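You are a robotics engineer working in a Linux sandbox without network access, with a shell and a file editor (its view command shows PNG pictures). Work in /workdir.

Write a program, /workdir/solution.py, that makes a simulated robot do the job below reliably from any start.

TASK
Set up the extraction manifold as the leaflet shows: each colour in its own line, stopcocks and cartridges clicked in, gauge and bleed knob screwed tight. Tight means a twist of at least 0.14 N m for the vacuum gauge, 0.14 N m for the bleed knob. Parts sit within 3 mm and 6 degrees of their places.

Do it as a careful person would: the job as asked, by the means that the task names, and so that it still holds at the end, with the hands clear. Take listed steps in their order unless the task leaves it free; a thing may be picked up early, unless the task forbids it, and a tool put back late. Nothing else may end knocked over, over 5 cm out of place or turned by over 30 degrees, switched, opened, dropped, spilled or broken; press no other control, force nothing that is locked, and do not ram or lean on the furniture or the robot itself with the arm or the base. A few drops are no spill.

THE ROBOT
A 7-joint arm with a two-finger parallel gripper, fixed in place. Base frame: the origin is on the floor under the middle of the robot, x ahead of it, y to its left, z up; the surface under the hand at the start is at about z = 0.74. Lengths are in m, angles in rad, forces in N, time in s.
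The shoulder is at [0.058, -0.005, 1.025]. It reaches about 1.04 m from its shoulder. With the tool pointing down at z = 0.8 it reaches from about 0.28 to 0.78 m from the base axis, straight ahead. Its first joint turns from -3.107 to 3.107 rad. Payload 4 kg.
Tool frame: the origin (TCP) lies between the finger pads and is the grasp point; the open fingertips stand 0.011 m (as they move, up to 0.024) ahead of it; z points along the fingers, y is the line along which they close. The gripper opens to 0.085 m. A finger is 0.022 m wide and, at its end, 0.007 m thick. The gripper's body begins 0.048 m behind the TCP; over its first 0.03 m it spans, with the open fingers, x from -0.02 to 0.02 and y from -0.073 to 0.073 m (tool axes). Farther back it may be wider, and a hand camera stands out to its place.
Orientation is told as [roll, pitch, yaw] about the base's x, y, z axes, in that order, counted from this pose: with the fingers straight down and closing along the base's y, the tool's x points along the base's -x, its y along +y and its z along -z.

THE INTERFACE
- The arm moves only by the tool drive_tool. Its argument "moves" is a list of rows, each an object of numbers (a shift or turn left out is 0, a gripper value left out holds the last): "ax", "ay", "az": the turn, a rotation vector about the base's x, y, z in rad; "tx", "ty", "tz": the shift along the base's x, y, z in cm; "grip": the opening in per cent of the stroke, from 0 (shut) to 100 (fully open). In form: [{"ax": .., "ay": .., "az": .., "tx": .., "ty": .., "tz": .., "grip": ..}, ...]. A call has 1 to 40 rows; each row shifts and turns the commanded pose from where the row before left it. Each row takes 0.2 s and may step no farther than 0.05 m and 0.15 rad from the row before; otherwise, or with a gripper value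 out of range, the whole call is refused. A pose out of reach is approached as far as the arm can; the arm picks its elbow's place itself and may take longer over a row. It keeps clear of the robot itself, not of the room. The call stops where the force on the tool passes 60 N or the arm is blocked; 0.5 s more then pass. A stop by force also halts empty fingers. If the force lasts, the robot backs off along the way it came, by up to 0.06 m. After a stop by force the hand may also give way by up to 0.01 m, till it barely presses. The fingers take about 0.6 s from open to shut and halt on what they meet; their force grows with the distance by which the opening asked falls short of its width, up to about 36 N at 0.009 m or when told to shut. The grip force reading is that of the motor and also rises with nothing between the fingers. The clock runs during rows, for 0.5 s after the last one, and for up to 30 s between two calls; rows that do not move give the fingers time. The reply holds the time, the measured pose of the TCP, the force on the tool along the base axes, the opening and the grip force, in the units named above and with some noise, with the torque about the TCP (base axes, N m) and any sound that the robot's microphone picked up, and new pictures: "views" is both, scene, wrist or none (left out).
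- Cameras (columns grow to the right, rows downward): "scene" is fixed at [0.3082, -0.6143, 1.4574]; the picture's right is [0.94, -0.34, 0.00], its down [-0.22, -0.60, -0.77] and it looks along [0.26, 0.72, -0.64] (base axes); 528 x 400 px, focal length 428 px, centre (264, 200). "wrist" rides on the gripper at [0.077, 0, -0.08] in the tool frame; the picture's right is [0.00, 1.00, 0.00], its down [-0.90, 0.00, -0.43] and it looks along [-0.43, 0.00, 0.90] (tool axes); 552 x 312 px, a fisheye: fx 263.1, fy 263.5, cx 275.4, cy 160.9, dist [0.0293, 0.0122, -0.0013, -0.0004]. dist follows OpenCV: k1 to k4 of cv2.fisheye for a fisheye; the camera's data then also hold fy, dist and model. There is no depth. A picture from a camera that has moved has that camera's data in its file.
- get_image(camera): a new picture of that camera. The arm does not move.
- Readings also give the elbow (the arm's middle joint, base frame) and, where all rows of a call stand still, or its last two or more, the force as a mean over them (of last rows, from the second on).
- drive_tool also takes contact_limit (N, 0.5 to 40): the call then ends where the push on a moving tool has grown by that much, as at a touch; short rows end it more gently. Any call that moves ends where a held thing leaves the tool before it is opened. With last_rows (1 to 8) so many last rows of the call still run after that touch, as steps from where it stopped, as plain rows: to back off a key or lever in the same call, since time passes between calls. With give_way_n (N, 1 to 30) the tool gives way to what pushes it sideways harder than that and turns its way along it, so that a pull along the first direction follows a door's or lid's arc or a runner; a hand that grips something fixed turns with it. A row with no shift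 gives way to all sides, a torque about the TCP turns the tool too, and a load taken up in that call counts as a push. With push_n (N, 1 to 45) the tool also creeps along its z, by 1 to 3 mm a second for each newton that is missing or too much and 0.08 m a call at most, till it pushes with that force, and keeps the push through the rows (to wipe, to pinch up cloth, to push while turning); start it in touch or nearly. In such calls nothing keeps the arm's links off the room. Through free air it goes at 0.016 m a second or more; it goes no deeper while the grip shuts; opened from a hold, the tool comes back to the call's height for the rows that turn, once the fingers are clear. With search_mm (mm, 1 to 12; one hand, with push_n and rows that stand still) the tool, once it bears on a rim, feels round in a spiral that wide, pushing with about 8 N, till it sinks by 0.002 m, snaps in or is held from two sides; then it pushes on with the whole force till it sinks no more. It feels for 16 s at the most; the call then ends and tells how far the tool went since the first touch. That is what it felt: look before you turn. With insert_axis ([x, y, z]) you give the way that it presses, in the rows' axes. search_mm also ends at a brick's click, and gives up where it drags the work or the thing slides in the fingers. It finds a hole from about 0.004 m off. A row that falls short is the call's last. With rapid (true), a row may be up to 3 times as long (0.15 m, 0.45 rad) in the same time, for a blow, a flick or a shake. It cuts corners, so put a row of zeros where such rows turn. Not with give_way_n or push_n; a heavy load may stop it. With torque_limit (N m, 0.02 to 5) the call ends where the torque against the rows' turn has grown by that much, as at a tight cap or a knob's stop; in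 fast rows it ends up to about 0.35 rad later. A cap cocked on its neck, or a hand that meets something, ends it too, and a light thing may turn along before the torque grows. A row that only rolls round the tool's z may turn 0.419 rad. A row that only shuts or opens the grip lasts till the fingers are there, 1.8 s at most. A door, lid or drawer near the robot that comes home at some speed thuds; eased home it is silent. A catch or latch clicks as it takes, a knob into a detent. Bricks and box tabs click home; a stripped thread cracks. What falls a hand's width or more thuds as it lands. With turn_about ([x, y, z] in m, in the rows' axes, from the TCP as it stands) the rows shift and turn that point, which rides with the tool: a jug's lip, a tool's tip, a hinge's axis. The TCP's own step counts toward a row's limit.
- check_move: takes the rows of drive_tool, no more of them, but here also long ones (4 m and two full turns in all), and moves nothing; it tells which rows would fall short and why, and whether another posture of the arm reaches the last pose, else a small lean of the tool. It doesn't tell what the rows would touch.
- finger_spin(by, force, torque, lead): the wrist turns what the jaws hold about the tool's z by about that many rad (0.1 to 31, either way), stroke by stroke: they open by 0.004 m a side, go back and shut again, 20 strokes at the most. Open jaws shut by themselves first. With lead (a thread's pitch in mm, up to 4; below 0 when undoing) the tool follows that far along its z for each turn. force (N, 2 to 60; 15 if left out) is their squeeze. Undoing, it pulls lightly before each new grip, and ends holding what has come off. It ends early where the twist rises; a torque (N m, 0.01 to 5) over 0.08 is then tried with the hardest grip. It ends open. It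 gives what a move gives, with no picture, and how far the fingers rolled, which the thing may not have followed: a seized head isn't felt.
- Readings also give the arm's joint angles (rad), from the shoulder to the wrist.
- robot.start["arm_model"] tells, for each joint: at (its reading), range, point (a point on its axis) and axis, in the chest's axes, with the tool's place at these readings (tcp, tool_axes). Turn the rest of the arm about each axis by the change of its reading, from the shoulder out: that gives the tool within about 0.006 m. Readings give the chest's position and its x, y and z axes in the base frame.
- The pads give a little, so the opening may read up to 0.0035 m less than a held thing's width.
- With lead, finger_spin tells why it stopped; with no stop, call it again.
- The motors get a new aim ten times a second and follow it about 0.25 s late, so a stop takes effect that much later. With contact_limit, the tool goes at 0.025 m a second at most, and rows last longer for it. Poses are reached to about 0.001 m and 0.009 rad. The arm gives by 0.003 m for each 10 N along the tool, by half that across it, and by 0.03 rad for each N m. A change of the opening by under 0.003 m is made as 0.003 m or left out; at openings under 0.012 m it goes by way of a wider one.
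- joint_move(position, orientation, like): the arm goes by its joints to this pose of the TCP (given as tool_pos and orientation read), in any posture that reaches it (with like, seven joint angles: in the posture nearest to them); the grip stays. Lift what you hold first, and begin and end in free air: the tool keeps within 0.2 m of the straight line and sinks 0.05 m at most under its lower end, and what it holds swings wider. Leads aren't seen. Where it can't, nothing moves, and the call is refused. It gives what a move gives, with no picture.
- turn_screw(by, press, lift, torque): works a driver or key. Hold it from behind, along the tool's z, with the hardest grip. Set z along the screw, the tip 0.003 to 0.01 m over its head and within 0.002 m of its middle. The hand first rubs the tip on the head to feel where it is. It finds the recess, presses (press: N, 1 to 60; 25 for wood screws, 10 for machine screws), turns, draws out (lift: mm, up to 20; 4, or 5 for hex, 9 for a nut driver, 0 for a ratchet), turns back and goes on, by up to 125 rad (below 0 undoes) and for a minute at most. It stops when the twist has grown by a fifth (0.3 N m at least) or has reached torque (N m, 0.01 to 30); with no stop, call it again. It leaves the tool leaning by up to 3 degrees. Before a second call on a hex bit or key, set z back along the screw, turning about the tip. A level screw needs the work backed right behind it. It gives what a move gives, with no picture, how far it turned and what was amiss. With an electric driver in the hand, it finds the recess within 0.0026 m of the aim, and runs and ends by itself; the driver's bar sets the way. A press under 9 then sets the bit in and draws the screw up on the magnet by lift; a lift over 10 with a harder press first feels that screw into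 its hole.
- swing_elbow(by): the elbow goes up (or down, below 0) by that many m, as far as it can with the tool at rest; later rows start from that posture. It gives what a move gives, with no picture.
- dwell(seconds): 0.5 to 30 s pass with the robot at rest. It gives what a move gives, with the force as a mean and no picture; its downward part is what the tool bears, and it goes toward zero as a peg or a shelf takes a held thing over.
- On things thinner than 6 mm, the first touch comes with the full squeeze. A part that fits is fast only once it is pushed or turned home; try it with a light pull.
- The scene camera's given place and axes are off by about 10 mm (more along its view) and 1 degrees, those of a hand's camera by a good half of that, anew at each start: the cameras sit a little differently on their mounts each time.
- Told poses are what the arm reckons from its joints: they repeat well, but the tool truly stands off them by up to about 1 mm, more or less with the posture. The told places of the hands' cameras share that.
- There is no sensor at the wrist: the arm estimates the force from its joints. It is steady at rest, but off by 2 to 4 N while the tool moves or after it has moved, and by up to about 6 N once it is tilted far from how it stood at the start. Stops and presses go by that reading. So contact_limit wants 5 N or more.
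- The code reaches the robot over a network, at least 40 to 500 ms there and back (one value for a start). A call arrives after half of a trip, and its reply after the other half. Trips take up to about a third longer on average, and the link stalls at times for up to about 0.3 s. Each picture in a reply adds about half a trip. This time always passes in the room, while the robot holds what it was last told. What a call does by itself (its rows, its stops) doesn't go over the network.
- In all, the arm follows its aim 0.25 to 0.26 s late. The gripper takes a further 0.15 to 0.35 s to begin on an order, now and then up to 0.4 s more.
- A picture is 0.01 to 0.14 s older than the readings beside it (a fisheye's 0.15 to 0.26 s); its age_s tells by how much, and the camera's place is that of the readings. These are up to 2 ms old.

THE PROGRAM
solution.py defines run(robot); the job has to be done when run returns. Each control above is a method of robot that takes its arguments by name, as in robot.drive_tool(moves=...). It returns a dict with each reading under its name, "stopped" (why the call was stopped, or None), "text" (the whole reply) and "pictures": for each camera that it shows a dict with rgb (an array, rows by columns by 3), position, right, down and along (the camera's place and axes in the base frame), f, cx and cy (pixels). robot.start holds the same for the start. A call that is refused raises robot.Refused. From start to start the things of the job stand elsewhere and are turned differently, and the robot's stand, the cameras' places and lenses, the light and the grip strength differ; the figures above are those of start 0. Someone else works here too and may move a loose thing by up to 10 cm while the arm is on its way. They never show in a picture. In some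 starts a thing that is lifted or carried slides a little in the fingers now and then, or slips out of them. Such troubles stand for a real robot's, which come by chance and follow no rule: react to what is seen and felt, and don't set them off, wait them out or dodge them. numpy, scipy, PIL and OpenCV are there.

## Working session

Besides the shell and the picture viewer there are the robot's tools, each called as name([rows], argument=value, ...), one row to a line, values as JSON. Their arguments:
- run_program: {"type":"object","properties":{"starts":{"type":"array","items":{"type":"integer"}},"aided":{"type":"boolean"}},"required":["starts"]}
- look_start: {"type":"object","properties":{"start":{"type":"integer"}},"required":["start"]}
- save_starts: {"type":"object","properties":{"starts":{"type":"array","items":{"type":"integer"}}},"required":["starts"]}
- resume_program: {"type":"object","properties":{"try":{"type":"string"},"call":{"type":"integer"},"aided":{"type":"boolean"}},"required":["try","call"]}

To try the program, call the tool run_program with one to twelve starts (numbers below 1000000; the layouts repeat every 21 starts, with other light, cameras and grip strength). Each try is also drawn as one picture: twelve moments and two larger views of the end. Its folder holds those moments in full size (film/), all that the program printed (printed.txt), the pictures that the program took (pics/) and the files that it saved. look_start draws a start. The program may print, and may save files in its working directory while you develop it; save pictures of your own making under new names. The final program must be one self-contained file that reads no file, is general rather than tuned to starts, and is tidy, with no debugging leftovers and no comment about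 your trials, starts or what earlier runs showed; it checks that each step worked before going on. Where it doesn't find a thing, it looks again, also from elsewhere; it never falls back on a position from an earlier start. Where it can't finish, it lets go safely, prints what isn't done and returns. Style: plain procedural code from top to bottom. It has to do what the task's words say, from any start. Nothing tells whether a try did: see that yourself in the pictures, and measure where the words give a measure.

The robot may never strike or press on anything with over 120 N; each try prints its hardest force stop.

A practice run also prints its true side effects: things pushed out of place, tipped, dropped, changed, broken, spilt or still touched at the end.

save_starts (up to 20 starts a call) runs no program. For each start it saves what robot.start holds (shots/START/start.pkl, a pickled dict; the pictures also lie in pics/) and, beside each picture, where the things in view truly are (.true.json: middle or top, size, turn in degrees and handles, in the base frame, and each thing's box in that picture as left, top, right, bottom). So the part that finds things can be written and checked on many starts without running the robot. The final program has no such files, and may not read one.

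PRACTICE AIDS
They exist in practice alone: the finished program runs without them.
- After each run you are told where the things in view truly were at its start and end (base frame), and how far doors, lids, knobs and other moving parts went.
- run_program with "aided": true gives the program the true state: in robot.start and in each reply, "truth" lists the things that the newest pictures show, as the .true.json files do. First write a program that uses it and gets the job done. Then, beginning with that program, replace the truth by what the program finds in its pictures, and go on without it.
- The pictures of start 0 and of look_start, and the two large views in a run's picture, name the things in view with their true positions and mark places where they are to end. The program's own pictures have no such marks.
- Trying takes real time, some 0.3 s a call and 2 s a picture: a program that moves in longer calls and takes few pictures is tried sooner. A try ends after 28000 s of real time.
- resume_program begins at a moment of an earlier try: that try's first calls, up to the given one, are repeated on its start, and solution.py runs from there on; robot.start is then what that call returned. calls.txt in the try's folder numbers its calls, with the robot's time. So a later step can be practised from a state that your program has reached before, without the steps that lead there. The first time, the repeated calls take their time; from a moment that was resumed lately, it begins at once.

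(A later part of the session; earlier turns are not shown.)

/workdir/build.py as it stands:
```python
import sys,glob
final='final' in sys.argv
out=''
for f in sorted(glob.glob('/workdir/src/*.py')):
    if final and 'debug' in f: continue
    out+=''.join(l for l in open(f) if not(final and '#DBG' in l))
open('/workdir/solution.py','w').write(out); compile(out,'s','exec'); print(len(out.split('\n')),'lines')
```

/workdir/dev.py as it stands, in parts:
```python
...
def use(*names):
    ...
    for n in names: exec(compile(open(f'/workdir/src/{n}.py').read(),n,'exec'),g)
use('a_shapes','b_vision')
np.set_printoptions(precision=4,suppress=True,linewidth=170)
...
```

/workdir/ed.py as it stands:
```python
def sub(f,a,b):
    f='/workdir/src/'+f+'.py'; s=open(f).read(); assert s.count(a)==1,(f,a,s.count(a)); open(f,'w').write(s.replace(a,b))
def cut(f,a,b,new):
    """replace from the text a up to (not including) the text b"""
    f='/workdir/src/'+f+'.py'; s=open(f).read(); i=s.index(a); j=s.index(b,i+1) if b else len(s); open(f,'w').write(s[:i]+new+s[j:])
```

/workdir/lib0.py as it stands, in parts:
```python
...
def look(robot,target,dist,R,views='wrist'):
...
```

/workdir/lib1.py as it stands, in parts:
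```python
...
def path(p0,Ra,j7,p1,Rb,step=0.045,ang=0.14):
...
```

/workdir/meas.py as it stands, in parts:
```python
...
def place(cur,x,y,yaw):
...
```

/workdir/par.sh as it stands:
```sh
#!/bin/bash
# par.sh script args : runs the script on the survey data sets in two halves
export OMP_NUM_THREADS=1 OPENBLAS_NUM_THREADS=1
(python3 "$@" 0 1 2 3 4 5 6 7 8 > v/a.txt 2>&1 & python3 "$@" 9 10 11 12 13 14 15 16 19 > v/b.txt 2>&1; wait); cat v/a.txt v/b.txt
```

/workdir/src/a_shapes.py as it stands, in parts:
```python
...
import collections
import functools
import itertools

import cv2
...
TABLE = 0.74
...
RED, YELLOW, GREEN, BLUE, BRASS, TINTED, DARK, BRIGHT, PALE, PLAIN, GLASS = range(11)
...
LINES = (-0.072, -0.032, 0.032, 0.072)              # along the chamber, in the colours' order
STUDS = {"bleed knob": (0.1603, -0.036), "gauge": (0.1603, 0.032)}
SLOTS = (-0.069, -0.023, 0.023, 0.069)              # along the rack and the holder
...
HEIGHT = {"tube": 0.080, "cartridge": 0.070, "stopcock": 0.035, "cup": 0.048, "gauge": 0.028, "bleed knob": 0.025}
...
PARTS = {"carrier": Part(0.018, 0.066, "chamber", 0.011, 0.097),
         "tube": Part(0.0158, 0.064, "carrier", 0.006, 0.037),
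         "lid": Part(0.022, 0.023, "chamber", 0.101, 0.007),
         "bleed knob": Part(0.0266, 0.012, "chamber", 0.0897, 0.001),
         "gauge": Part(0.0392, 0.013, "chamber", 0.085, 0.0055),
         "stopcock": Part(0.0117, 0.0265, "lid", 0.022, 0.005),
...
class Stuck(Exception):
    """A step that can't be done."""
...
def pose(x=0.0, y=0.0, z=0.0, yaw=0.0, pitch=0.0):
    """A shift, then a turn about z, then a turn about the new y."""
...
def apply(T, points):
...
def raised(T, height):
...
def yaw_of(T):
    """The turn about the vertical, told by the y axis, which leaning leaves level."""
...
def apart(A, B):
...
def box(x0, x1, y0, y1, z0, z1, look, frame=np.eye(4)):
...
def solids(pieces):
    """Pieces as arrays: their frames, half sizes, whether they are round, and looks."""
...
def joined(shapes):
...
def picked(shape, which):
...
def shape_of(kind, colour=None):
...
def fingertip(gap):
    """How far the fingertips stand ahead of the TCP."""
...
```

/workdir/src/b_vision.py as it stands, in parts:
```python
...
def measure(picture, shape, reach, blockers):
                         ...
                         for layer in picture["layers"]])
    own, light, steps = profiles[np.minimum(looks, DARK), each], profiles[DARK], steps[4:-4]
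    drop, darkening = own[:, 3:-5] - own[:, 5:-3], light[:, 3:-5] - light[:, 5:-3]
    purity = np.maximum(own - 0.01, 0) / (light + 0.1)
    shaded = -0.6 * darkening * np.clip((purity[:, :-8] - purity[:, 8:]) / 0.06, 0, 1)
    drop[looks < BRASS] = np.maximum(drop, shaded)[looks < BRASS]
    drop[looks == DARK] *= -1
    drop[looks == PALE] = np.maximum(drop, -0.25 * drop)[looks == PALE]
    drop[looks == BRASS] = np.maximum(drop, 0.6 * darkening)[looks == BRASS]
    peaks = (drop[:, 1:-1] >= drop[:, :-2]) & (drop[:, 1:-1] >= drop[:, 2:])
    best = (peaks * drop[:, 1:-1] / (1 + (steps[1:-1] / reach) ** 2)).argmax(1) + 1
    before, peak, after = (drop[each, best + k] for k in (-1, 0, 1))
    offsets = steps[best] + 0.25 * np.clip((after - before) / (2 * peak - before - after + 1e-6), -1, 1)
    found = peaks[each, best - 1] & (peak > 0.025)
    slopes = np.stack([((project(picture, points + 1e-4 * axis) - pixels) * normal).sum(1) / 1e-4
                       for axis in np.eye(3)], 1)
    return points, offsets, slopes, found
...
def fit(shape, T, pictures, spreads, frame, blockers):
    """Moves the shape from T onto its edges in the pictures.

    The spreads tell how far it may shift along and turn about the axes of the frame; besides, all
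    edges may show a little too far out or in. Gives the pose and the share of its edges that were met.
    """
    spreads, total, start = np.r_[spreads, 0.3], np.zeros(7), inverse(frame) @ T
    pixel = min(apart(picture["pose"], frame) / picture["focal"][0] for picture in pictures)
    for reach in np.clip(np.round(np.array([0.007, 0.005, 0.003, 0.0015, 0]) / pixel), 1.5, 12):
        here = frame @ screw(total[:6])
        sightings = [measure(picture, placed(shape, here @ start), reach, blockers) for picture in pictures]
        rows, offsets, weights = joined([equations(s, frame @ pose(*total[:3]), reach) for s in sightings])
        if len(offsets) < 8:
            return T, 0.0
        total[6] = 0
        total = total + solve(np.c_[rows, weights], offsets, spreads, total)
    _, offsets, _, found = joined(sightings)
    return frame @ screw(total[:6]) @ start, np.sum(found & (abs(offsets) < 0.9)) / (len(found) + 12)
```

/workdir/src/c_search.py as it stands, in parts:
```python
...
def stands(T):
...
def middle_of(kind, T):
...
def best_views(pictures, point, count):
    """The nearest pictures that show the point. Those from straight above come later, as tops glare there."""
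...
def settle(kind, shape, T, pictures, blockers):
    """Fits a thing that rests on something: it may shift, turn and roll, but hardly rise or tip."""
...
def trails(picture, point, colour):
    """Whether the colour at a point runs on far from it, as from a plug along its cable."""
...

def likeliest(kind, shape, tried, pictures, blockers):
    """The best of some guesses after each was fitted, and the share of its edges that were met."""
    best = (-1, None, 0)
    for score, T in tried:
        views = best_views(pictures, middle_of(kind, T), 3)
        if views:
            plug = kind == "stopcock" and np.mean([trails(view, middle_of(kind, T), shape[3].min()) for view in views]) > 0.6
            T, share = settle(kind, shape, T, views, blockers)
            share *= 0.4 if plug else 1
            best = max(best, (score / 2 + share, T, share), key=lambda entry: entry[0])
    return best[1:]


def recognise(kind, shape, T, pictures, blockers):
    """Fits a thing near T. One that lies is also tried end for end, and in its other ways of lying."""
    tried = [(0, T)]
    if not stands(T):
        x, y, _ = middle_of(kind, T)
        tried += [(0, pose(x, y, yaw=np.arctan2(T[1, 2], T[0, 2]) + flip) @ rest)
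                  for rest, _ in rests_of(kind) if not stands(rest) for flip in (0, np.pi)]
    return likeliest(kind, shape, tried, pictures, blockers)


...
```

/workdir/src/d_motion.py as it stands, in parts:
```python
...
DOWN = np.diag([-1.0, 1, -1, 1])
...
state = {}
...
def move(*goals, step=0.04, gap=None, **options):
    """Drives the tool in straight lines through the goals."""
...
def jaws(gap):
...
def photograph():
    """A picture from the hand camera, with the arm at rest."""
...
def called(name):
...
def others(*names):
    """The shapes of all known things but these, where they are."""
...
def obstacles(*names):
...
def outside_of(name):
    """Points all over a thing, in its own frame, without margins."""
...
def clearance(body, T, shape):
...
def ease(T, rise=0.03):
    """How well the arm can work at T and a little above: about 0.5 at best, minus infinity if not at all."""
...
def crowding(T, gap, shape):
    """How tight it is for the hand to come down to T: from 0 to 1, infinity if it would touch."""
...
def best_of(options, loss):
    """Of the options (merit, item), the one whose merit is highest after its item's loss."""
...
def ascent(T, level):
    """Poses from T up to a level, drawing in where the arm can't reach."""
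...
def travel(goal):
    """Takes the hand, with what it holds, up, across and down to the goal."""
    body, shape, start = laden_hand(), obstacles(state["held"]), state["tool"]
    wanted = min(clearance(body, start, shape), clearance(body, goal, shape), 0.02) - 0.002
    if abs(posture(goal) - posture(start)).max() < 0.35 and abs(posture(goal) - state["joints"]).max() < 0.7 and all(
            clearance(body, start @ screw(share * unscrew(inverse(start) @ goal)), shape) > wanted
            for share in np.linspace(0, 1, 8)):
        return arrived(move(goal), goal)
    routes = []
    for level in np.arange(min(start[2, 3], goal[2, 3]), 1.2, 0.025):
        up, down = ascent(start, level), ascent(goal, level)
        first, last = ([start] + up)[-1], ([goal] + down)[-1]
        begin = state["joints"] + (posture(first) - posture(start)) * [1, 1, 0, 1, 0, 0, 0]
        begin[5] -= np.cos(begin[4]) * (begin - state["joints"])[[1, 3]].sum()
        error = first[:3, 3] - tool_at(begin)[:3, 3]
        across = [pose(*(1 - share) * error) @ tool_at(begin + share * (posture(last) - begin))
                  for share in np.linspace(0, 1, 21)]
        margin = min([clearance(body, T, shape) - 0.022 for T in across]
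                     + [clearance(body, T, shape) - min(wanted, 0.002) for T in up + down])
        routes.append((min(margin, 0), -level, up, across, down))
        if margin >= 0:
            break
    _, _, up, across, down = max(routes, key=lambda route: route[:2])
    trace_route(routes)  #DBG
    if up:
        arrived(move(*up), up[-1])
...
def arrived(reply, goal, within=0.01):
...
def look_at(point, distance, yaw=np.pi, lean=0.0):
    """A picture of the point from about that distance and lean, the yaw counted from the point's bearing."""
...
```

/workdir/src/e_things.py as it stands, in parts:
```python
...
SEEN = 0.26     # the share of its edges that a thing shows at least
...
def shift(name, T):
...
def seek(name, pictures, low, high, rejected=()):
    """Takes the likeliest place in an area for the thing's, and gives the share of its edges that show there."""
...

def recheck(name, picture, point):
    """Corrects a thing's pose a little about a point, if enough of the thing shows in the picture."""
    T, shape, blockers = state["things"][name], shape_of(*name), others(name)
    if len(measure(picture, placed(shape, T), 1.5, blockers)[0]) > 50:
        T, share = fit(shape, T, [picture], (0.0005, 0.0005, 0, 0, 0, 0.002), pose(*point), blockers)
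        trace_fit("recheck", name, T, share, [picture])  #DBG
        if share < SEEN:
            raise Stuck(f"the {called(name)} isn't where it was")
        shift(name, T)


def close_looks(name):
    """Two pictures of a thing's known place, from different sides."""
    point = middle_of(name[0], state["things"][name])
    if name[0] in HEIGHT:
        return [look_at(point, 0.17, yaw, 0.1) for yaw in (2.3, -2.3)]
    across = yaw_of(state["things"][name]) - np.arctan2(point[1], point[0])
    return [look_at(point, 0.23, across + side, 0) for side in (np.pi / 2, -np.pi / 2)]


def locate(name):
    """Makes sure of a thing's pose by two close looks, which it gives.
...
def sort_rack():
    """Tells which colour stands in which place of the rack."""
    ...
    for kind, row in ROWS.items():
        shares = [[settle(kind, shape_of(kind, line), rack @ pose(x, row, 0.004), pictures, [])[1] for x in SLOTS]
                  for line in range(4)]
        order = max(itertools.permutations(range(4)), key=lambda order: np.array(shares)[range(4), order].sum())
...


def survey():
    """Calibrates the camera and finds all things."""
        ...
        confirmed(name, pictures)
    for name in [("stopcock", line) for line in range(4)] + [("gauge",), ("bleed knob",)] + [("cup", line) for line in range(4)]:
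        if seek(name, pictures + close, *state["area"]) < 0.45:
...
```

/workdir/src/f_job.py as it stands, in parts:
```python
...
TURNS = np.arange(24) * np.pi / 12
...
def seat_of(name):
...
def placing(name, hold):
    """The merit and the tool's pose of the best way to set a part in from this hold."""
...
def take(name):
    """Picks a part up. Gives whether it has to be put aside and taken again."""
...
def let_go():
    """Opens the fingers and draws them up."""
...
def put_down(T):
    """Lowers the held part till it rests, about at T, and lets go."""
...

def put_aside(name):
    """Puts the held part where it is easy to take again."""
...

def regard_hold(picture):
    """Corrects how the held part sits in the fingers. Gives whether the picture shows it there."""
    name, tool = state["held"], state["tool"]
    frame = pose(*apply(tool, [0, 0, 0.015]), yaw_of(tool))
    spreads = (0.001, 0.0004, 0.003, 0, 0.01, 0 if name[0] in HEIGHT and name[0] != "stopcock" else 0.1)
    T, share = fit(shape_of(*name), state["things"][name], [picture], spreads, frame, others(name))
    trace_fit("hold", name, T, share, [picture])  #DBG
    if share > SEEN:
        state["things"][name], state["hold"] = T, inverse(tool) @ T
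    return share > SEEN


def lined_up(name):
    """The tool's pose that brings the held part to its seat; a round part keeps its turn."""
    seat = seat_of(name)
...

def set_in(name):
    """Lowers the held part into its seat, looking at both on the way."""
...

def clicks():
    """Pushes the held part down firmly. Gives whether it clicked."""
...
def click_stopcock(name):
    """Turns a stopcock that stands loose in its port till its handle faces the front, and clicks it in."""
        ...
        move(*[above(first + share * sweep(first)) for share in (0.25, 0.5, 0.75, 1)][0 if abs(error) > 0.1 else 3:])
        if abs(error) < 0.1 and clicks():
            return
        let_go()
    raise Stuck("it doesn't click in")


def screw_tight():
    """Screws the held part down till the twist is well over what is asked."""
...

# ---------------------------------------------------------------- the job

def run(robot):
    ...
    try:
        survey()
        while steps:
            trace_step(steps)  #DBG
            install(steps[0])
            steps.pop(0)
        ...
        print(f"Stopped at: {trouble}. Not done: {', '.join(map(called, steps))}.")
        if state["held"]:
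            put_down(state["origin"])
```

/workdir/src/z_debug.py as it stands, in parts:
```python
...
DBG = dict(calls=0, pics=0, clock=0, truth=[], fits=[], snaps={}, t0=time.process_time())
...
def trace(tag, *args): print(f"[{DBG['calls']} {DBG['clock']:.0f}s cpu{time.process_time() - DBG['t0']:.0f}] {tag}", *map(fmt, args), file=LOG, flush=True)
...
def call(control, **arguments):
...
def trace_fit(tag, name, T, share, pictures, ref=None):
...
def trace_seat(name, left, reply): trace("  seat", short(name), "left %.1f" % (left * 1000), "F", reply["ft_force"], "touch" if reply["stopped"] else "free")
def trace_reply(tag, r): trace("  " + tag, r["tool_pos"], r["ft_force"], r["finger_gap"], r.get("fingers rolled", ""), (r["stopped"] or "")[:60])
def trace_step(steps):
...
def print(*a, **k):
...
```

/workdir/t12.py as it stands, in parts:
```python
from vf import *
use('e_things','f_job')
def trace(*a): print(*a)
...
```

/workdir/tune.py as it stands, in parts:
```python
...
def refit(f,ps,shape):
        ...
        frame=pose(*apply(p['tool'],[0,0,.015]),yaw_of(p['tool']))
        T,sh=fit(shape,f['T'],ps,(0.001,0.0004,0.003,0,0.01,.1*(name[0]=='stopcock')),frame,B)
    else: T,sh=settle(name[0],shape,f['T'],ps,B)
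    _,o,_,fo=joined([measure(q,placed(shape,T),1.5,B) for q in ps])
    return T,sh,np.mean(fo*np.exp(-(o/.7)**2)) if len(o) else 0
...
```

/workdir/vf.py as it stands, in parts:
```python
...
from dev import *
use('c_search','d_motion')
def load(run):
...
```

View /workdir/v/m.png

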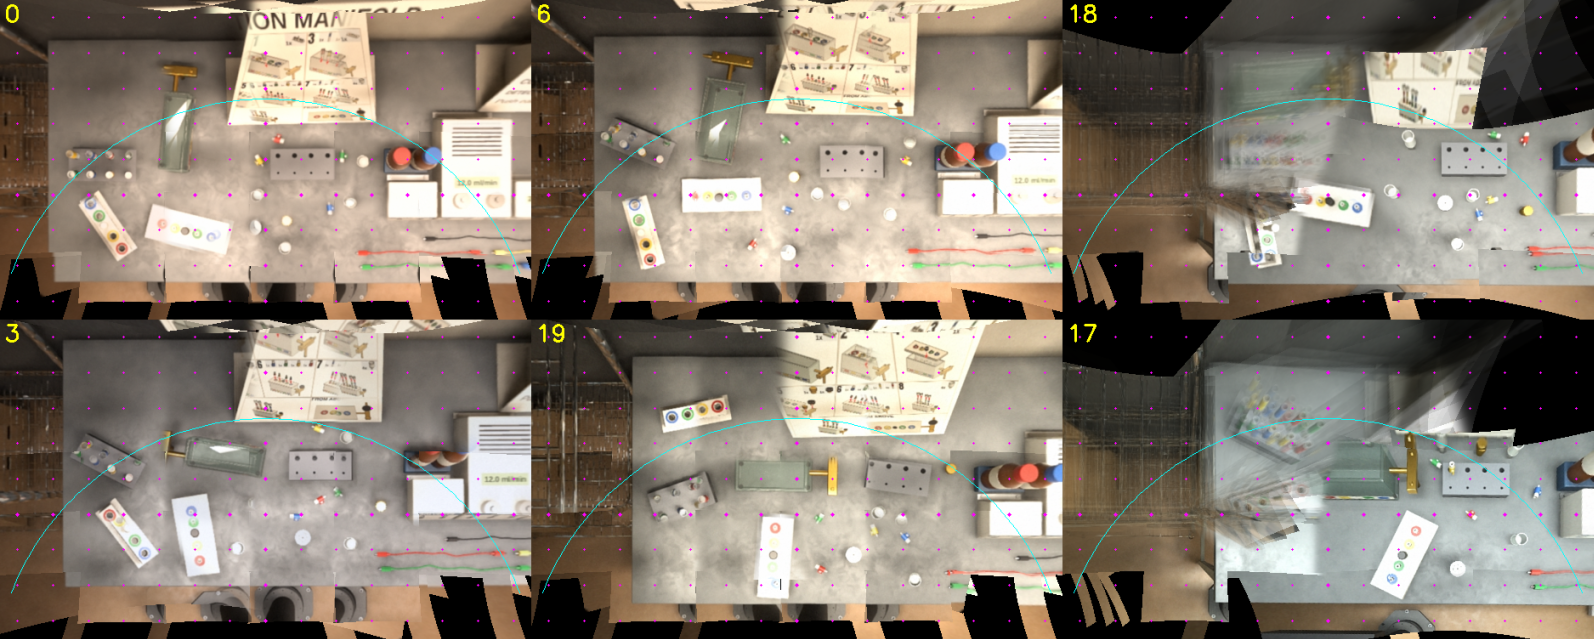

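```bash
cd /workdir && cat > e1.py <<'E'
from ed import *
# fits give which edges were met
sub('b_vision','''    edges may show a little too far out or in. Gives the pose and the share of its edges that were met.
''','''    edges may show a little too far out or in. Gives the pose and, for each edge point, whether it was met.
''')
sub('b_vision','            return T, 0.0\n','            return T, np.zeros(0, bool)\n')
sub('b_vision','''np.sum(found & (abs(offsets) < 0.9)) / (len(found) + 12)''','''found & (abs(offsets) < 0.9)


def share_of(met, doubt=12):
    """The share of edge points that were met, counted lower where there are few."""
    return met.sum() / (len(met) + doubt)''')
sub('b_vision','np.maximum(drop, 0.6 * darkening)[looks == BRASS]','np.maximum(drop, np.maximum(0.6 * darkening, -0.3 * darkening))[looks == BRASS]')
cut('c_search','def likeliest(','def recognise','''def likeliest(kind, shape, tried, pictures, blockers):
    """The best of some guesses after each was fitted, and the share of its edges that were met."""
    best = (-1, None, 0)
    for score, T in tried:
        views = best_views(pictures, middle_of(kind, T), 3)
        if views:
            plug = kind == "stopcock" and not stands(T) and np.mean(
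                [trails(view, middle_of(kind, T), shape[3].min()) for view in views]) > 0.6
            T, met = settle(kind, shape, T, views, blockers)
            met &= not plug
            best = max(best, (score / 2 + share_of(met, 80), T, share_of(met)), key=lambda entry: entry[0])
    return best[1:]


''')
sub('e_things','''        shares = [[settle(kind, shape_of(kind, line), rack @ pose(x, row, 0.004), pictures, [])[1] for x in SLOTS]
''','''        shares = [[share_of(settle(kind, shape_of(kind, line), rack @ pose(x, row, 0.004), pictures, [])[1]) for x in SLOTS]
''')
cut('e_things','def recheck(','def close_looks','''def recheck(name, picture, point):
    """Corrects a thing's pose a little about a point. Gives false if the picture should show it there but doesn't."""
    T, met = fit(shape_of(*name), state["things"][name], [picture], (0.0005, 0.0005, 0, 0, 0, 0.002), pose(*point), others(name))
    if len(met) > 50: trace_fit("recheck", name, T, share_of(met), [picture])  #DBG
    if len(met) > 50 and share_of(met) > 0.4:
        shift(name, T)
    return len(met) <= 50 or share_of(met) > SEEN


''')
cut('e_things','''    for name in [("stopcock", line) for line in range(4)] + [("gauge",)''',None,'''    small = [("stopcock", line) for line in range(4)] + [("gauge",), ("bleed knob",)] + [("cup", line) for line in range(4)]
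    for name in [name for name in small if seek(name, pictures + close, *state["area"]) < 0.4]:
        locate(name)
    sort_rack()
''')
sub('d_motion','''    routes = []
''','''    routes, unseen = [], TABLE + min(0.03 + apart(start, goal) / 2, 0.1)
    cluttered = joined([shape, solids([box(0.2, 1.2, -1, 1, 0.6, unseen, PLAIN)])])
''')
sub('d_motion','[clearance(body, T, shape) - 0.022 for T in across]','[clearance(body, T, cluttered) - 0.022 for T in across]')
sub('d_motion','''    """Takes the hand, with what it holds, up, across and down to the goal."""''','''    """Takes the hand, with what it holds, up, across and down to the goal.

    A long way leads over whatever low thing may have been put there unseen.
    """''')
cut('f_job','def regard_hold','def lined_up','''def regard_hold(picture):
    """Corrects how the held part sits in the fingers, if the picture shows it well enough."""
    name, tool = state["held"], state["tool"]
    frame = pose(*apply(tool, [0, 0, 0.015]), yaw_of(tool))
    spreads = (0.001, 0.0004, 0.003, 0, 0.01, 0 if name[0] in HEIGHT and name[0] != "stopcock" else 0.1)
    if name[0] in STUDS:
        spreads = (0.0001, 0, 0.003, 0, 0, 0)
    T, met = fit(shape_of(*name), state["things"][name], [picture], spreads, frame, others(name))
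    trace_fit("hold", name, T, share_of(met), [picture])  #DBG
    if share_of(met) > SEEN:
        state["things"][name], state["hold"] = T, inverse(tool) @ T


''')
cut('f_job','def set_in','def clicks','''def hover(name):
    """Brings the held part over its seat. Gives whether the thing that takes it seems to be there."""
    _, goal = placing(name, state["hold"])
    if goal is None:
        raise Stuck("there is no room to set it in")
    travel(raised(goal, PARTS[name[0]].depth + 0.03))
    picture = photograph()
    there = recheck((PARTS[name[0]].host,), picture, seat_of(name)[:3, 3])
    regard_hold(picture)
    return there


def set_in(name):
    """Lowers the held part into its seat, looking at both on the way."""
    part = PARTS[name[0]]
    if not hover(name):
        locate((part.host,))
        hover(name)
    for nudge in ((0, 0), (0, 0), (0.0015, 0), (-0.0015, 0), (0, 0.0015), (0, -0.0015)):
        move(raised(lined_up(name), part.depth + 0.01), step=0.01)
        picture = photograph()
        recheck((part.host,), picture, seat_of(name)[:3, 3])
        regard_hold(picture)
        goal = lined_up(name) @ pose(*nudge)
        move(raised(goal, part.depth + 0.005), step=0.003)
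        if part.depth > 0.02:
            move(raised(goal, 0.008), step=0.005, contact_limit=6)
        reply = move(raised(goal, -0.009), step=0.002, contact_limit=6)
        left = state["tool"][2, 3] - goal[2, 3]
        trace_seat(name, left, reply)  #DBG
        if reply["stopped"] and (clicks() if name[0] == "cartridge" else left < max(part.depth / 2, 0.003) + 0.005 * (name[0] in STUDS)):
            state["on"][name] = (part.host,)
            return
        move(raised(goal, part.depth + 0.02), step=0.01)
    raise Stuck("it doesn't go in")


''')
cut('f_job','def screw_tight','# ---------------------------------------------------------------- the job','''def screw_tight(name):
    """Screws the held part down till the twist is well over what is asked. Takes it off again if that fails."""
    state["held"], rolled, thread = None, 0, (PARTS[name[0]].height - 0.0805) / 0.00125 * 2 * np.pi
    while rolled < 2 * thread:
        reply = call("finger_spin", by=12, force=20, torque=0.2, lead=1.25)
        trace_reply("spin", reply)  #DBG
        rolled += max(abs(reply["fingers rolled"]), 1)
        if "rose to the torque" in (reply["stopped"] or ""):
            if rolled > 0.6 * thread:
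                state["things"][name] = raised(seat_of(name), 0.0805 - PARTS[name[0]].height)
                return
            break
    for _ in range(4):
        reply = call("finger_spin", by=-15, force=20, lead=-1.25)
        trace_reply("undo", reply)  #DBG
        if state["gap"] < PARTS[name[0]].width + 0.003:
            state["held"] = name
            state["on"].pop(name)
            put_down(state["origin"])
            break
    raise Stuck("its thread doesn't take")


def sits(name):
    """Whether a look shows a loose part in its place. What it shows is kept."""
    point = middle_of(name[0], seat_of(name))
    for yaw in (np.pi, 2.0, -2.0):
        picture = look_at(point, 0.17 if name[0] in HEIGHT else 0.23, yaw, 0.1)
        recheck((PARTS[name[0]].host,), picture, point)
        home = seat_of(name)
        T, met = fit(shape_of(*name), home, [picture], (0.001, 0.001, 0.001, 0.003, 0.003, 0.02), pose(*point), others(name))
        trace_fit("sits", name, T, share_of(met), [picture], home)  #DBG
        if share_of(met) > SEEN and apart(T, home) < 0.003:
            state["things"][name] = raised(T, home[2, 3] - T[2, 3])
            return True
    return False


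def install(name):
    """Brings a part to its place and makes it fast; starts over where that goes wrong.

    A click or the twist tells that a part is fast. The others get a look.
    """
    kind, reason = name[0], "there is no hold from which to set it in"
    for _ in range(7):
        try:
            if kind not in HEIGHT:
                locate((PARTS[kind].host,))
            if take(name):
                put_aside(name)
                continue
            set_in(name)
            if kind == "stopcock":
                let_go()
                click_stopcock(name)
            if kind in STUDS:
                screw_tight(name)
            let_go()
            if kind in ("stopcock", "cartridge", *STUDS) or sits(name):
                return
            raise Stuck("it doesn't sit in its place")
        except Stuck as trouble:
            reason = trouble
            trace("TROUBLE", name, trouble)  #DBG
            unload()
    raise Stuck(f"{called(name)}: {reason}")


''')
sub('f_job','def put_aside','''def unload():
    """Frees the hand after a mishap: a part that isn't in its seat goes back where it was taken from."""
    try:
        if state["held"] and state["held"] not in state["on"]:
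            put_down(state["origin"])
    except Stuck as trouble:
        print(f"While putting a part back: {trouble}.")
    let_go()


def put_aside''')
sub('f_job','''        if state["held"]:
            put_down(state["origin"])
''','''        unload()
''')
sub('f_job','''        if abs(error) < 0.1 and clicks():
            return
''','''        if abs(error) < 0.1 and clicks():
            state["held"], state["things"][name] = None, raised(seat_of(name), -0.001)
            return
''')
E
python3 e1.py; sed -i 's/T,sh=fit(/T,sh=fit(/; s/    _,o,_,fo=joined/    sh=share_of(sh); _,o,_,fo=joined/' tune.py; python3 bench.py 'bleed knob,gauge,chamber,cup,stopcock' 021 024_start1 024_start2 024_start4; python3 build.py
```

```text
('bleed knob',) 30 share min 0.25 q25 0.47 med 0.55 ('_start1', 100) | null med 0.08 max 0.28  | moved 0.3
('chamber',) 55 share min 0.16 q25 0.52 med 0.60 ('_start1', 103) | null med 0.12 max 0.27  | moved 0.2
('cup', 1) 3 share min 0.00 q25 0.22 med 0.45 ('_start2', 29) | null med 0.00 max 0.00  | moved 0.1
('cup', 2) 4 share min 0.00 q25 0.09 med 0.38 ('_start2', 34) | null med 0.07 max 0.12  | moved 0.5
('cup', 3) 4 share min 0.00 q25 0.08 med 0.41 ('_start2', 41) | null med 0.04 max 0.10  | moved 0.4
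('gauge',) 23 share min 0.33 q25 0.44 med 0.48 ('_start4', 108) | null med 0.07 max 0.12  | moved 0.2
('stopcock', 0) 35 share min 0.38 q25 0.43 med 0.56 ('_start2', 142) | null med 0.05 max 0.13 | wrong med 0.19 max 0.30 | moved 0.3
('stopcock', 1) 25 share min 0.37 q25 0.48 med 0.56 ('021', 126) | null med 0.06 max 0.15 | wrong med 0.17 max 0.33 | moved 0.3
('stopcock', 2) 9 share min 0.38 q25 0.60 med 0.65 ('021', 138) | null med 0.07 max 0.13 | wrong med 0.25 max 0.27 | moved 0.4
('stopcock', 3) 10 share min 0.57 q25 0.60 med 0.66 ('021', 148) | null med 0.04 max 0.10 | wrong med 0.23 max 0.28 | moved 0.3
1483 lines
```

```bash
cd /workdir && python3 -c "
from ed import *
sub('f_job','''    kind, things = name[0], state[\"things\"]
    for _ in range(4):
        pictures = locate''','''    kind, things = name[0], state[\"things\"]
    if kind in STUDS and name in state[\"on\"]:
        raise Stuck(\"it is caught on its thread\")
    for _ in range(4):
        pictures = locate''')
"; python3 - <<'E'
import sys; sys.path.insert(0,'/workdir')
from dev import *
use('c_search','d_motion','e_things','f_job')
np.set_printoptions(precision=2)
for z,rise,l in ((.8417,.04,'knob'),(.8895,.03,'cock'),(.94,.04,'cartridge'),(.973,.045,'cup')):
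    print(l,[(r,round(float(ease(pose(r,0,z,np.pi)@DOWN@pose(z=-.023),rise)),2)) for r in (.3,.35,.4,.66,.68,.7,.72,.74,.75,.76,.77,.78)])
import json
for s in range(20):
    t=[t for t in json.load(open(glob.glob(f'shots/{s}/**/*scene.true.json',recursive=True)[0]))['things'] if 'vacuum chamber' in t['name']][0]
    T=pose(*t['centre'][:2],.74,np.radians(t['yaw']))@pose(-.0315,-.01)
    print(s,np.round(T[:2,3],2),t['yaw'],'studs',np.hypot(*apply(T,[[*xy,0] for xy in STUDS.values()]).T[:2]),'ports',np.hypot(*apply(T,[[x,0,0] for x in LINES[::3]]).T[:2]))
E
```

```text
knob [(0.3, 0.14), (0.35, 0.29), (0.4, 0.46), (0.66, 0.5), (0.68, 0.5), (0.7, 0.5), (0.72, 0.5), (0.74, 0.41), (0.75, 0.3), (0.76, 0.15), (0.77, -inf), (0.78, -inf)]
cock [(0.3, 0.24), (0.35, 0.38), (0.4, 0.5), (0.66, 0.5), (0.68, 0.5), (0.7, 0.5), (0.72, 0.49), (0.74, 0.28), (0.75, 0.12), (0.76, -inf), (0.77, -inf), (0.78, -inf)]
cartridge [(0.3, 0.36), (0.35, 0.49), (0.4, 0.5), (0.66, 0.5), (0.68, 0.5), (0.7, 0.44), (0.72, 0.23), (0.74, -inf), (0.75, -inf), (0.76, -inf), (0.77, -inf), (0.78, -inf)]
cup [(0.3, 0.45), (0.35, 0.5), (0.4, 0.5), (0.66, 0.46), (0.68, 0.38), (0.7, 0.26), (0.72, -inf), (0.74, -inf), (0.75, -inf), (0.76, -inf), (0.77, -inf), (0.78, -inf)]
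0 [0.68 0.25] -5.0 studs [0.86 0.88] ports [0.66 0.79]
1 [0.64 0.1 ] 93.0 studs [0.72 0.65] ports [0.64 0.66]
2 [0.63 0.14] -91.0 studs [0.59 0.66] ports [0.66 0.63]
3 [0.66 0.11] 81.0 studs [0.77 0.71] ports [0.65 0.7 ]
4 [0.64 0.18] -82.0 studs [0.63 0.7 ] ports [0.68 0.66]
5 [0.62 0.05] 85.0 studs [0.7  0.64] ports [0.61 0.63]
6 [0.69 0.2 ] -10.0 studs [0.86 0.88] ports [0.66 0.79]
7 [0.6  0.16] 82.0 studs [0.73 0.67] ports [0.6  0.65]
8 [0.63 0.12] -91.0 studs [0.6  0.66] ports [0.67 0.64]
9 [0.59 0.14] -86.0 studs [0.56 0.63] ports [0.62 0.6 ]
10 [0.57 0.17] -91.0 studs [0.53 0.6 ] ports [0.62 0.58]
11 [0.58 0.11] -90.0 studs [0.55 0.61] ports [0.61 0.58]
12 [0.56 0.12] -87.0 studs [0.53 0.6 ] ports [0.59 0.57]
13 [0.58 0.16] -90.0 studs [0.54 0.61] ports [0.62 0.59]
14 [0.62 0.03] -92.0 studs [0.59 0.66] ports [0.63 0.62]
15 [0.58 0.11] -90.0 studs [0.55 0.61] ports [0.61 0.58]
16 [0.58 0.09] -92.0 studs [0.54 0.61] ports [0.61 0.58]
17 [ 0.58 -0.09] -90.0 studs [0.6  0.66] ports [0.58 0.6 ]
18 [0.75 0.18] -85.0 studs [0.73 0.8 ] ports [0.79 0.76]
19 [0.61 0.07] -91.0 studs [0.58 0.65] ports [0.63 0.61]
```

```bash
cd /workdir && tail -32 runs/018_start0/solution.py; cut -c1-200 runs/018_start0/printed.txt | tail -22
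```

```text
def tip(gap): return 0.011+np.sqrt(0.0575**2-(0.037-(0.0853-gap)/2)**2)-0.044
def show(r,tag=''):
    t=r['text'].split('\n'); print(tag,'|'.join(l for l in t if not l.startswith(('chest','elbow','joint angles','joints allow'))))
def jaws(robot,gap,**kw):
    r=note(robot.drive_tool(moves=[{'grip':float(np.clip(gap/0.0853*100,0,100))}],**kw)); print('jaws',gap,r['finger_gap'],r['grip_force'],r['ft_force']); return r
def fine(robot,p,R=None,**kw):
    R=S['R'] if R is None else R
    go(robot,p,R,**kw); S['C']=(S['p'],S['R'])
def down(robot,dz,limit=6,**kw):
    n=int(np.ceil(dz/0.004)); r=note(robot.drive_tool(moves=[{'tz':-100*dz/n}]*n,contact_limit=limit,**kw)); S['C']=(S['p'],S['R']); show(r,'down'); return r
def lift(robot,z,**kw): return go(robot,[S['p'][0],S['p'][1],z],**kw)
def truth(r,names):
    for t in r.get('truth',[]):
        if any(n in t['name'] for n in names): print('   truth',t['name'],t['centre'],t['yaw'],t['tilt'],t['foot_top_z'],{k:v for k,v in t.items() if k not in ('name','centre','yaw','tilt','foot_top_z','size','box')})
def push(robot,n,rows=5,**kw):
    r=note(robot.drive_tool(moves=[{}]*rows,push_n=n,**kw)); S['C']=(S['p'],S['R']); show(r,'push%g'%n); return r
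def run(robot):
    note(robot.start); S['v']=True
    print([ (j['range']) for j in robot.start['arm_model']['joints']] if 'joints' in robot.start['arm_model'] else robot.start['arm_model'])
    r=robot.check_move(moves=[{'az':0.14}]*30); print({k:v for k,v in r.items() if k!='text'}); print(r['text'])
    r=robot.check_move(moves=[{'az':-0.14}]*30); print(r['text'])
    r=robot.check_move(moves=[{'tx':20},{'tx':20},{'tx':20}]); print(r['text'])
    yaw=np.radians(-5); c=np.array([0.71,0.253,0])-rz(yaw)@[.0315,.010,0]
    g=np.array([0.0,-0.0425,0.82+tip(0.004)])
    R=attitude(yaw+np.pi); p=c+rz(yaw)@g
    q=p+[0,0,0.1]
    r=note(robot.joint_move(position=q.tolist(),orientation=Rot.from_matrix(R@DOWN).as_euler('xyz').tolist(),like=joints_for(q,R).tolist())); print(r['text'],joints_for(q,R),S['p']-q)
    jaws(robot,0.025); go(robot,p,R,step=0.02,views='wrist'); r=jaws(robot,0,views='wrist'); truth(r,['glass'])
    c1=np.array([0.61,0.19,0]); y1=np.radians(-65)
    for k in range(1,5):
        y=yaw+(y1-yaw)*k/4; r=go(robot,c+(c1-c)*k/4+rz(y)@g,attitude(y+np.pi),step=0.005,views='wrist'); truth(r,['glass']); print(np.degrees(y),c+(c1-c)*k/4+rz(y)@[.0315,.010,0],r['torque'])
    jaws(robot,0.025); r=lift(robot,0.96,views='wrist'); truth(r,['glass'])
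elbow: [0.3788, 0.0962, 1.282]
chest position: [-0.0, 0.0001, 1.0248]
chest axes: [[1.0, 0.0, 0.0], [0.0, 1.0, 0.0], [0.0, 0.0, 1.0]] [ 0.3199  0.9158  0.      0.7415 -0.      1.4843 -0.4072] [ 0.0003 -0.      0.0001]
jaws 0.025 0.0244 0.1 [2.2, -2.9, 1.8]
go [0.674  0.2034 0.8444] err mm [-0.6 -0.   0.6] mrad [-2.  3. -5.] q [ 0.31  0.98 -0.02  0.92  0.02  1.24 -0.42] F [2.5, -0.3, 1.5] gap 0.0244   t 12.7
jaws 0 0.008 35.7 [3.5, 3.2, 0.0]
   truth glass vacuum chamber [0.71, 0.253, 0.794] -5.0 0 [0.74, 0.848] {}
go [0.6463 0.1919 0.8444] err mm [4.2 0.3 1. ] mrad [-3. -9. 12.] q [ 0.33  0.91  0.04  1.09 -0.02  1.14 -0.64] F [9.8, 0.3, 3.1] gap 0.008   t 16.2
   truth glass vacuum chamber [0.698, 0.228, 0.794] -19.0 0 [0.74, 0.848] {}
-20.000000000000004 [0.6938 0.2305 0.    ] [0.33, 0.35, 0.43]
go [0.6195 0.1831 0.8444] err mm [ 1.7 -2.1  1.5] mrad [ 3.  1. -3.] q [ 0.36  0.84  0.09  1.23 -0.08  1.08 -0.86] F [11.7, -3.7, 0.4] gap 0.008   t 18.4
   truth glass vacuum chamber [0.677, 0.203, 0.794] -35.0 0 [0.74, 0.848] {}
-35.00000000000001 [0.6754 0.208  0.    ] [0.2, 0.21, 0.15]
go [0.5944 0.1766 0.8444] err mm [ 1.2 -2.   1.4] mrad [ 3. -3.  1.] q [ 0.4   0.78  0.16  1.36 -0.14  1.01 -1.08] F [11.1, -4.5, 5.9] gap 0.008   t 20.3
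   truth glass vacuum chamber [0.655, 0.182, 0.794] -50.0 0 [0.74, 0.848] {}
-50.00000000000001 [0.6548 0.1862 0.    ] [0.39, 0.46, 0.61]
go [0.5715 0.172  0.8444] err mm [ 1.9 -1.3  1.7] mrad [ 11. -12.   9.] q [ 0.44  0.73  0.22  1.47 -0.19  0.95 -1.29] F [12.5, -5.3, 5.5] gap 0.0097   t 22.0
   truth glass vacuum chamber [0.634, 0.167, 0.795] -61.0 1 [0.74, 0.85] {}
-65.0 [0.6324 0.1657 0.    ] [0.33, 0.15, 0.67]
jaws 0.025 0.0252 0.0 [2.5, 0.6, -0.1]
go [0.5744 0.1714 0.96  ] err mm [-8.8  3.3 -3.3] mrad [  2.   4. -45.] q [ 0.48  0.61  0.26  1.31 -0.16  1.24 -1.39] F [1.0, -0.6, 1.2] gap 0.0248   t 25.4
   truth glass vacuum chamber [0.635, 0.167, 0.794] -61.0 0 [0.74, 0.848] {}
```

```bash
cd /workdir && grep -c "def unload" src/f_job.py && cat > e1.py <<'E'
from ed import *
sub('a_shapes','import functools\n','import functools\nimport heapq\n')
sub('f_job','''# ---------------------------------------------------------------- the job
''','''# ---------------------------------------------------------------- bringing the chamber within reach

def beyond_reach(T):
    """How far the studs or ports of a chamber at T lie beyond where the hand works upright."""
    studs, ports = (np.hypot(*apply(T, points).T[:2]).max() for points in
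                    ([(x, y, 0) for x, y in STUDS.values()], [(x, 0, 0) for x in LINES]))
    return max(studs - 0.745, ports - 0.72)


def slide_path():
    """The shortest free way over the table to a place where the chamber is easy to work on."""
    name = ("chamber",)
    start, shape, body = state["things"][name], obstacles(name), outside_of(name)[::3]
    standing = picked(shape, shape[0][:, 2, 3] > TABLE)
    least = min(clearance(body, start, standing) - 0.002, 0.008)

    def place(cell):
        return pose(0.02 * cell[0], 0.02 * cell[1]) @ start @ pose(yaw=0.12 * cell[2])

    def roomy(T):
        return all(crowding(T @ pose(x, y, 0.115, yaw) @ DOWN, 0.06, shape) < 0.3 for x, y in STUDS.values() for yaw in TURNS[::3])

    queue, seen = [(0, [(0, 0, 0)])], set()
    while queue:
        cost, cells = heapq.heappop(queue)
        if cells[-1] in seen or max(map(abs, cells[-1])) > 15:
            continue
        seen.add(cells[-1])
        T = place(cells[-1])
        room = clearance(body, T, standing)
        if room < least or beyond_reach(T) > beyond_reach(start) + 0.03:
            continue
        if beyond_reach(T) < -0.015 and room > 0.02 and roomy(T):
            return [place(cell) for cell in cells]
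        for step in itertools.product((-1, 0, 1), repeat=3):
            cell = tuple(a + b for a, b in zip(cells[-1], step))
            if cell not in seen:
                heapq.heappush(queue, (cost + np.linalg.norm(step) * (1 + 0.02 / max(room, 0.004)), cells + [cell]))
    raise Stuck("the chamber is out of reach and hemmed in")


def bring_chamber():
    """Slides the empty chamber nearer by one of its long walls, if it stands too far out."""
    name = ("chamber",)
    for _ in range(4):
        locate(name)
        if beyond_reach(state["things"][name]) < 0:
            return
        path, shape = slide_path(), obstacles(name)
        holds = [pose(0, side * 0.0405, 0.082, yaw, lean) @ DOWN @ pose(z=-fingertip(0.008))
                 for side in (-1, 1) for yaw in (0, np.pi) for lean in (0, 0.2, 0.4)]
        _, hold = best_of([(min(ease(T @ hold, 0.05) for T in path), hold) for hold in holds],
                          lambda hold: max(crowding(T @ hold, 0.025, shape) for T in path))
        trace("slide", len(path), path[0][:2, 3], yaw_of(path[0]), path[-1][:2, 3], yaw_of(path[-1]), hold is not None)  #DBG
        if hold is None:
            raise Stuck("there is no room to take hold of the chamber")
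        jaws(0.028)
        travel(raised(path[0] @ hold, 0.045))
        arrived(move(path[0] @ hold, step=0.005, contact_limit=8), path[0] @ hold, 0.003)
        jaws(0)
        if 0.005 < state["gap"] < 0.012:
            reply = move(*[T @ hold for T in path[1:]], step=0.005, contact_limit=25)
            trace_reply("slid", reply)  #DBG
            moved = state["tool"] @ inverse(hold)
            state["things"][name] = pose(*moved[:2, 3], TABLE, yaw_of(moved))
        jaws(0.028)
        move(*ascent(state["tool"], state["tool"][2, 3] + 0.045), step=0.01)
    raise Stuck("the chamber doesn't come within reach")


# ---------------------------------------------------------------- the job
''')
sub('f_job','        survey()\n','        survey()\n        trace_step([("chamber",)])  #DBG\n        bring_chamber()\n')
E
python3 e1.py; cat > t23.py <<'E'
from dev import *
use('c_search','d_motion','e_things','f_job')
def truth_things(s):
    out={}
    for t in json.load(open(glob.glob(f'shots/{s}/**/*scene.true.json',recursive=True)[0]))['things']:
        T=pose(*t['centre'][:2],.74,np.radians(t['yaw'])); n=t['name']
        if 'vacuum chamber' in n: out['chamber',]=T@pose(-.0315,-.01)
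        elif 'carrier' in n: out['carrier',]=T
        elif 'lid' in n: out['lid',]=T
        elif 'collection' in n: out.setdefault('t',[]).append(T)
        elif 'cup' in n: out['cup',sum(k[0]=='cup' for k in out)]=T
    ts=out.pop('t'); out['full rack',]=pose(*np.mean([T[:3,3] for T in ts],0),yaw_of(ts[0]))@pose(0,-.024)
    return out
for s in map(int,sys.argv[1:]):
    if s==18: things=truth_things(s); things['leaflet',]=pose(.77,-.27,.74); x0,y0=.28,.33
    else: things,m,x0,y0=pickle.load(open(f'v/things{s}.pkl','rb'))
    state.update(things=things,on={},held=None,room=[box(0.2,1.2,-1,1,0.6,TABLE-0.008,PLAIN),box(0,1.2,y0+.02,y0+.5,0,2,PLAIN),box(x0+.68,x0+1,-1,1,0,2,PLAIN)])
    t0=time.time()
    try:
        p=slide_path(); print(s,len(p),[(*np.round(T[:2,3],2).tolist(),round(np.degrees(yaw_of(T)))) for T in p[::2]+p[-1:]],'%.0fs'%(time.time()-t0))
    except Stuck as e: print(s,e,'%.0fs'%(time.time()-t0))
E
python3 t23.py 0 3 6 18
```

```text
1
0 10 [(0.68, 0.25, -5), (0.64, 0.21, 8), (0.6, 0.17, 22), (0.6, 0.17, 36), (0.56, 0.17, 50), (0.54, 0.17, 57)] 1s
3 3 [(0.67, 0.11, 81), (0.63, 0.09, 81), (0.63, 0.09, 81)] 0s
6 19 [(0.7, 0.21, -10), (0.72, 0.23, -23), (0.74, 0.25, -37), (0.74, 0.25, -51), (0.76, 0.27, -65), (0.76, 0.29, -78), (0.76, 0.29, -92), (0.72, 0.27, -106), (0.68, 0.23, -113), (0.64, 0.19, -99), (0.64, 0.19, -99)] 1s
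18 11 [(0.75, 0.18, -85), (0.75, 0.14, -99), (0.75, 0.1, -113), (0.73, 0.06, -113), (0.71, 0.02, -113), (0.67, -0.02, -113), (0.67, -0.02, -113)] 0s
```

```bash
cd /workdir && python3 build.py
```

```text
1558 lines
```

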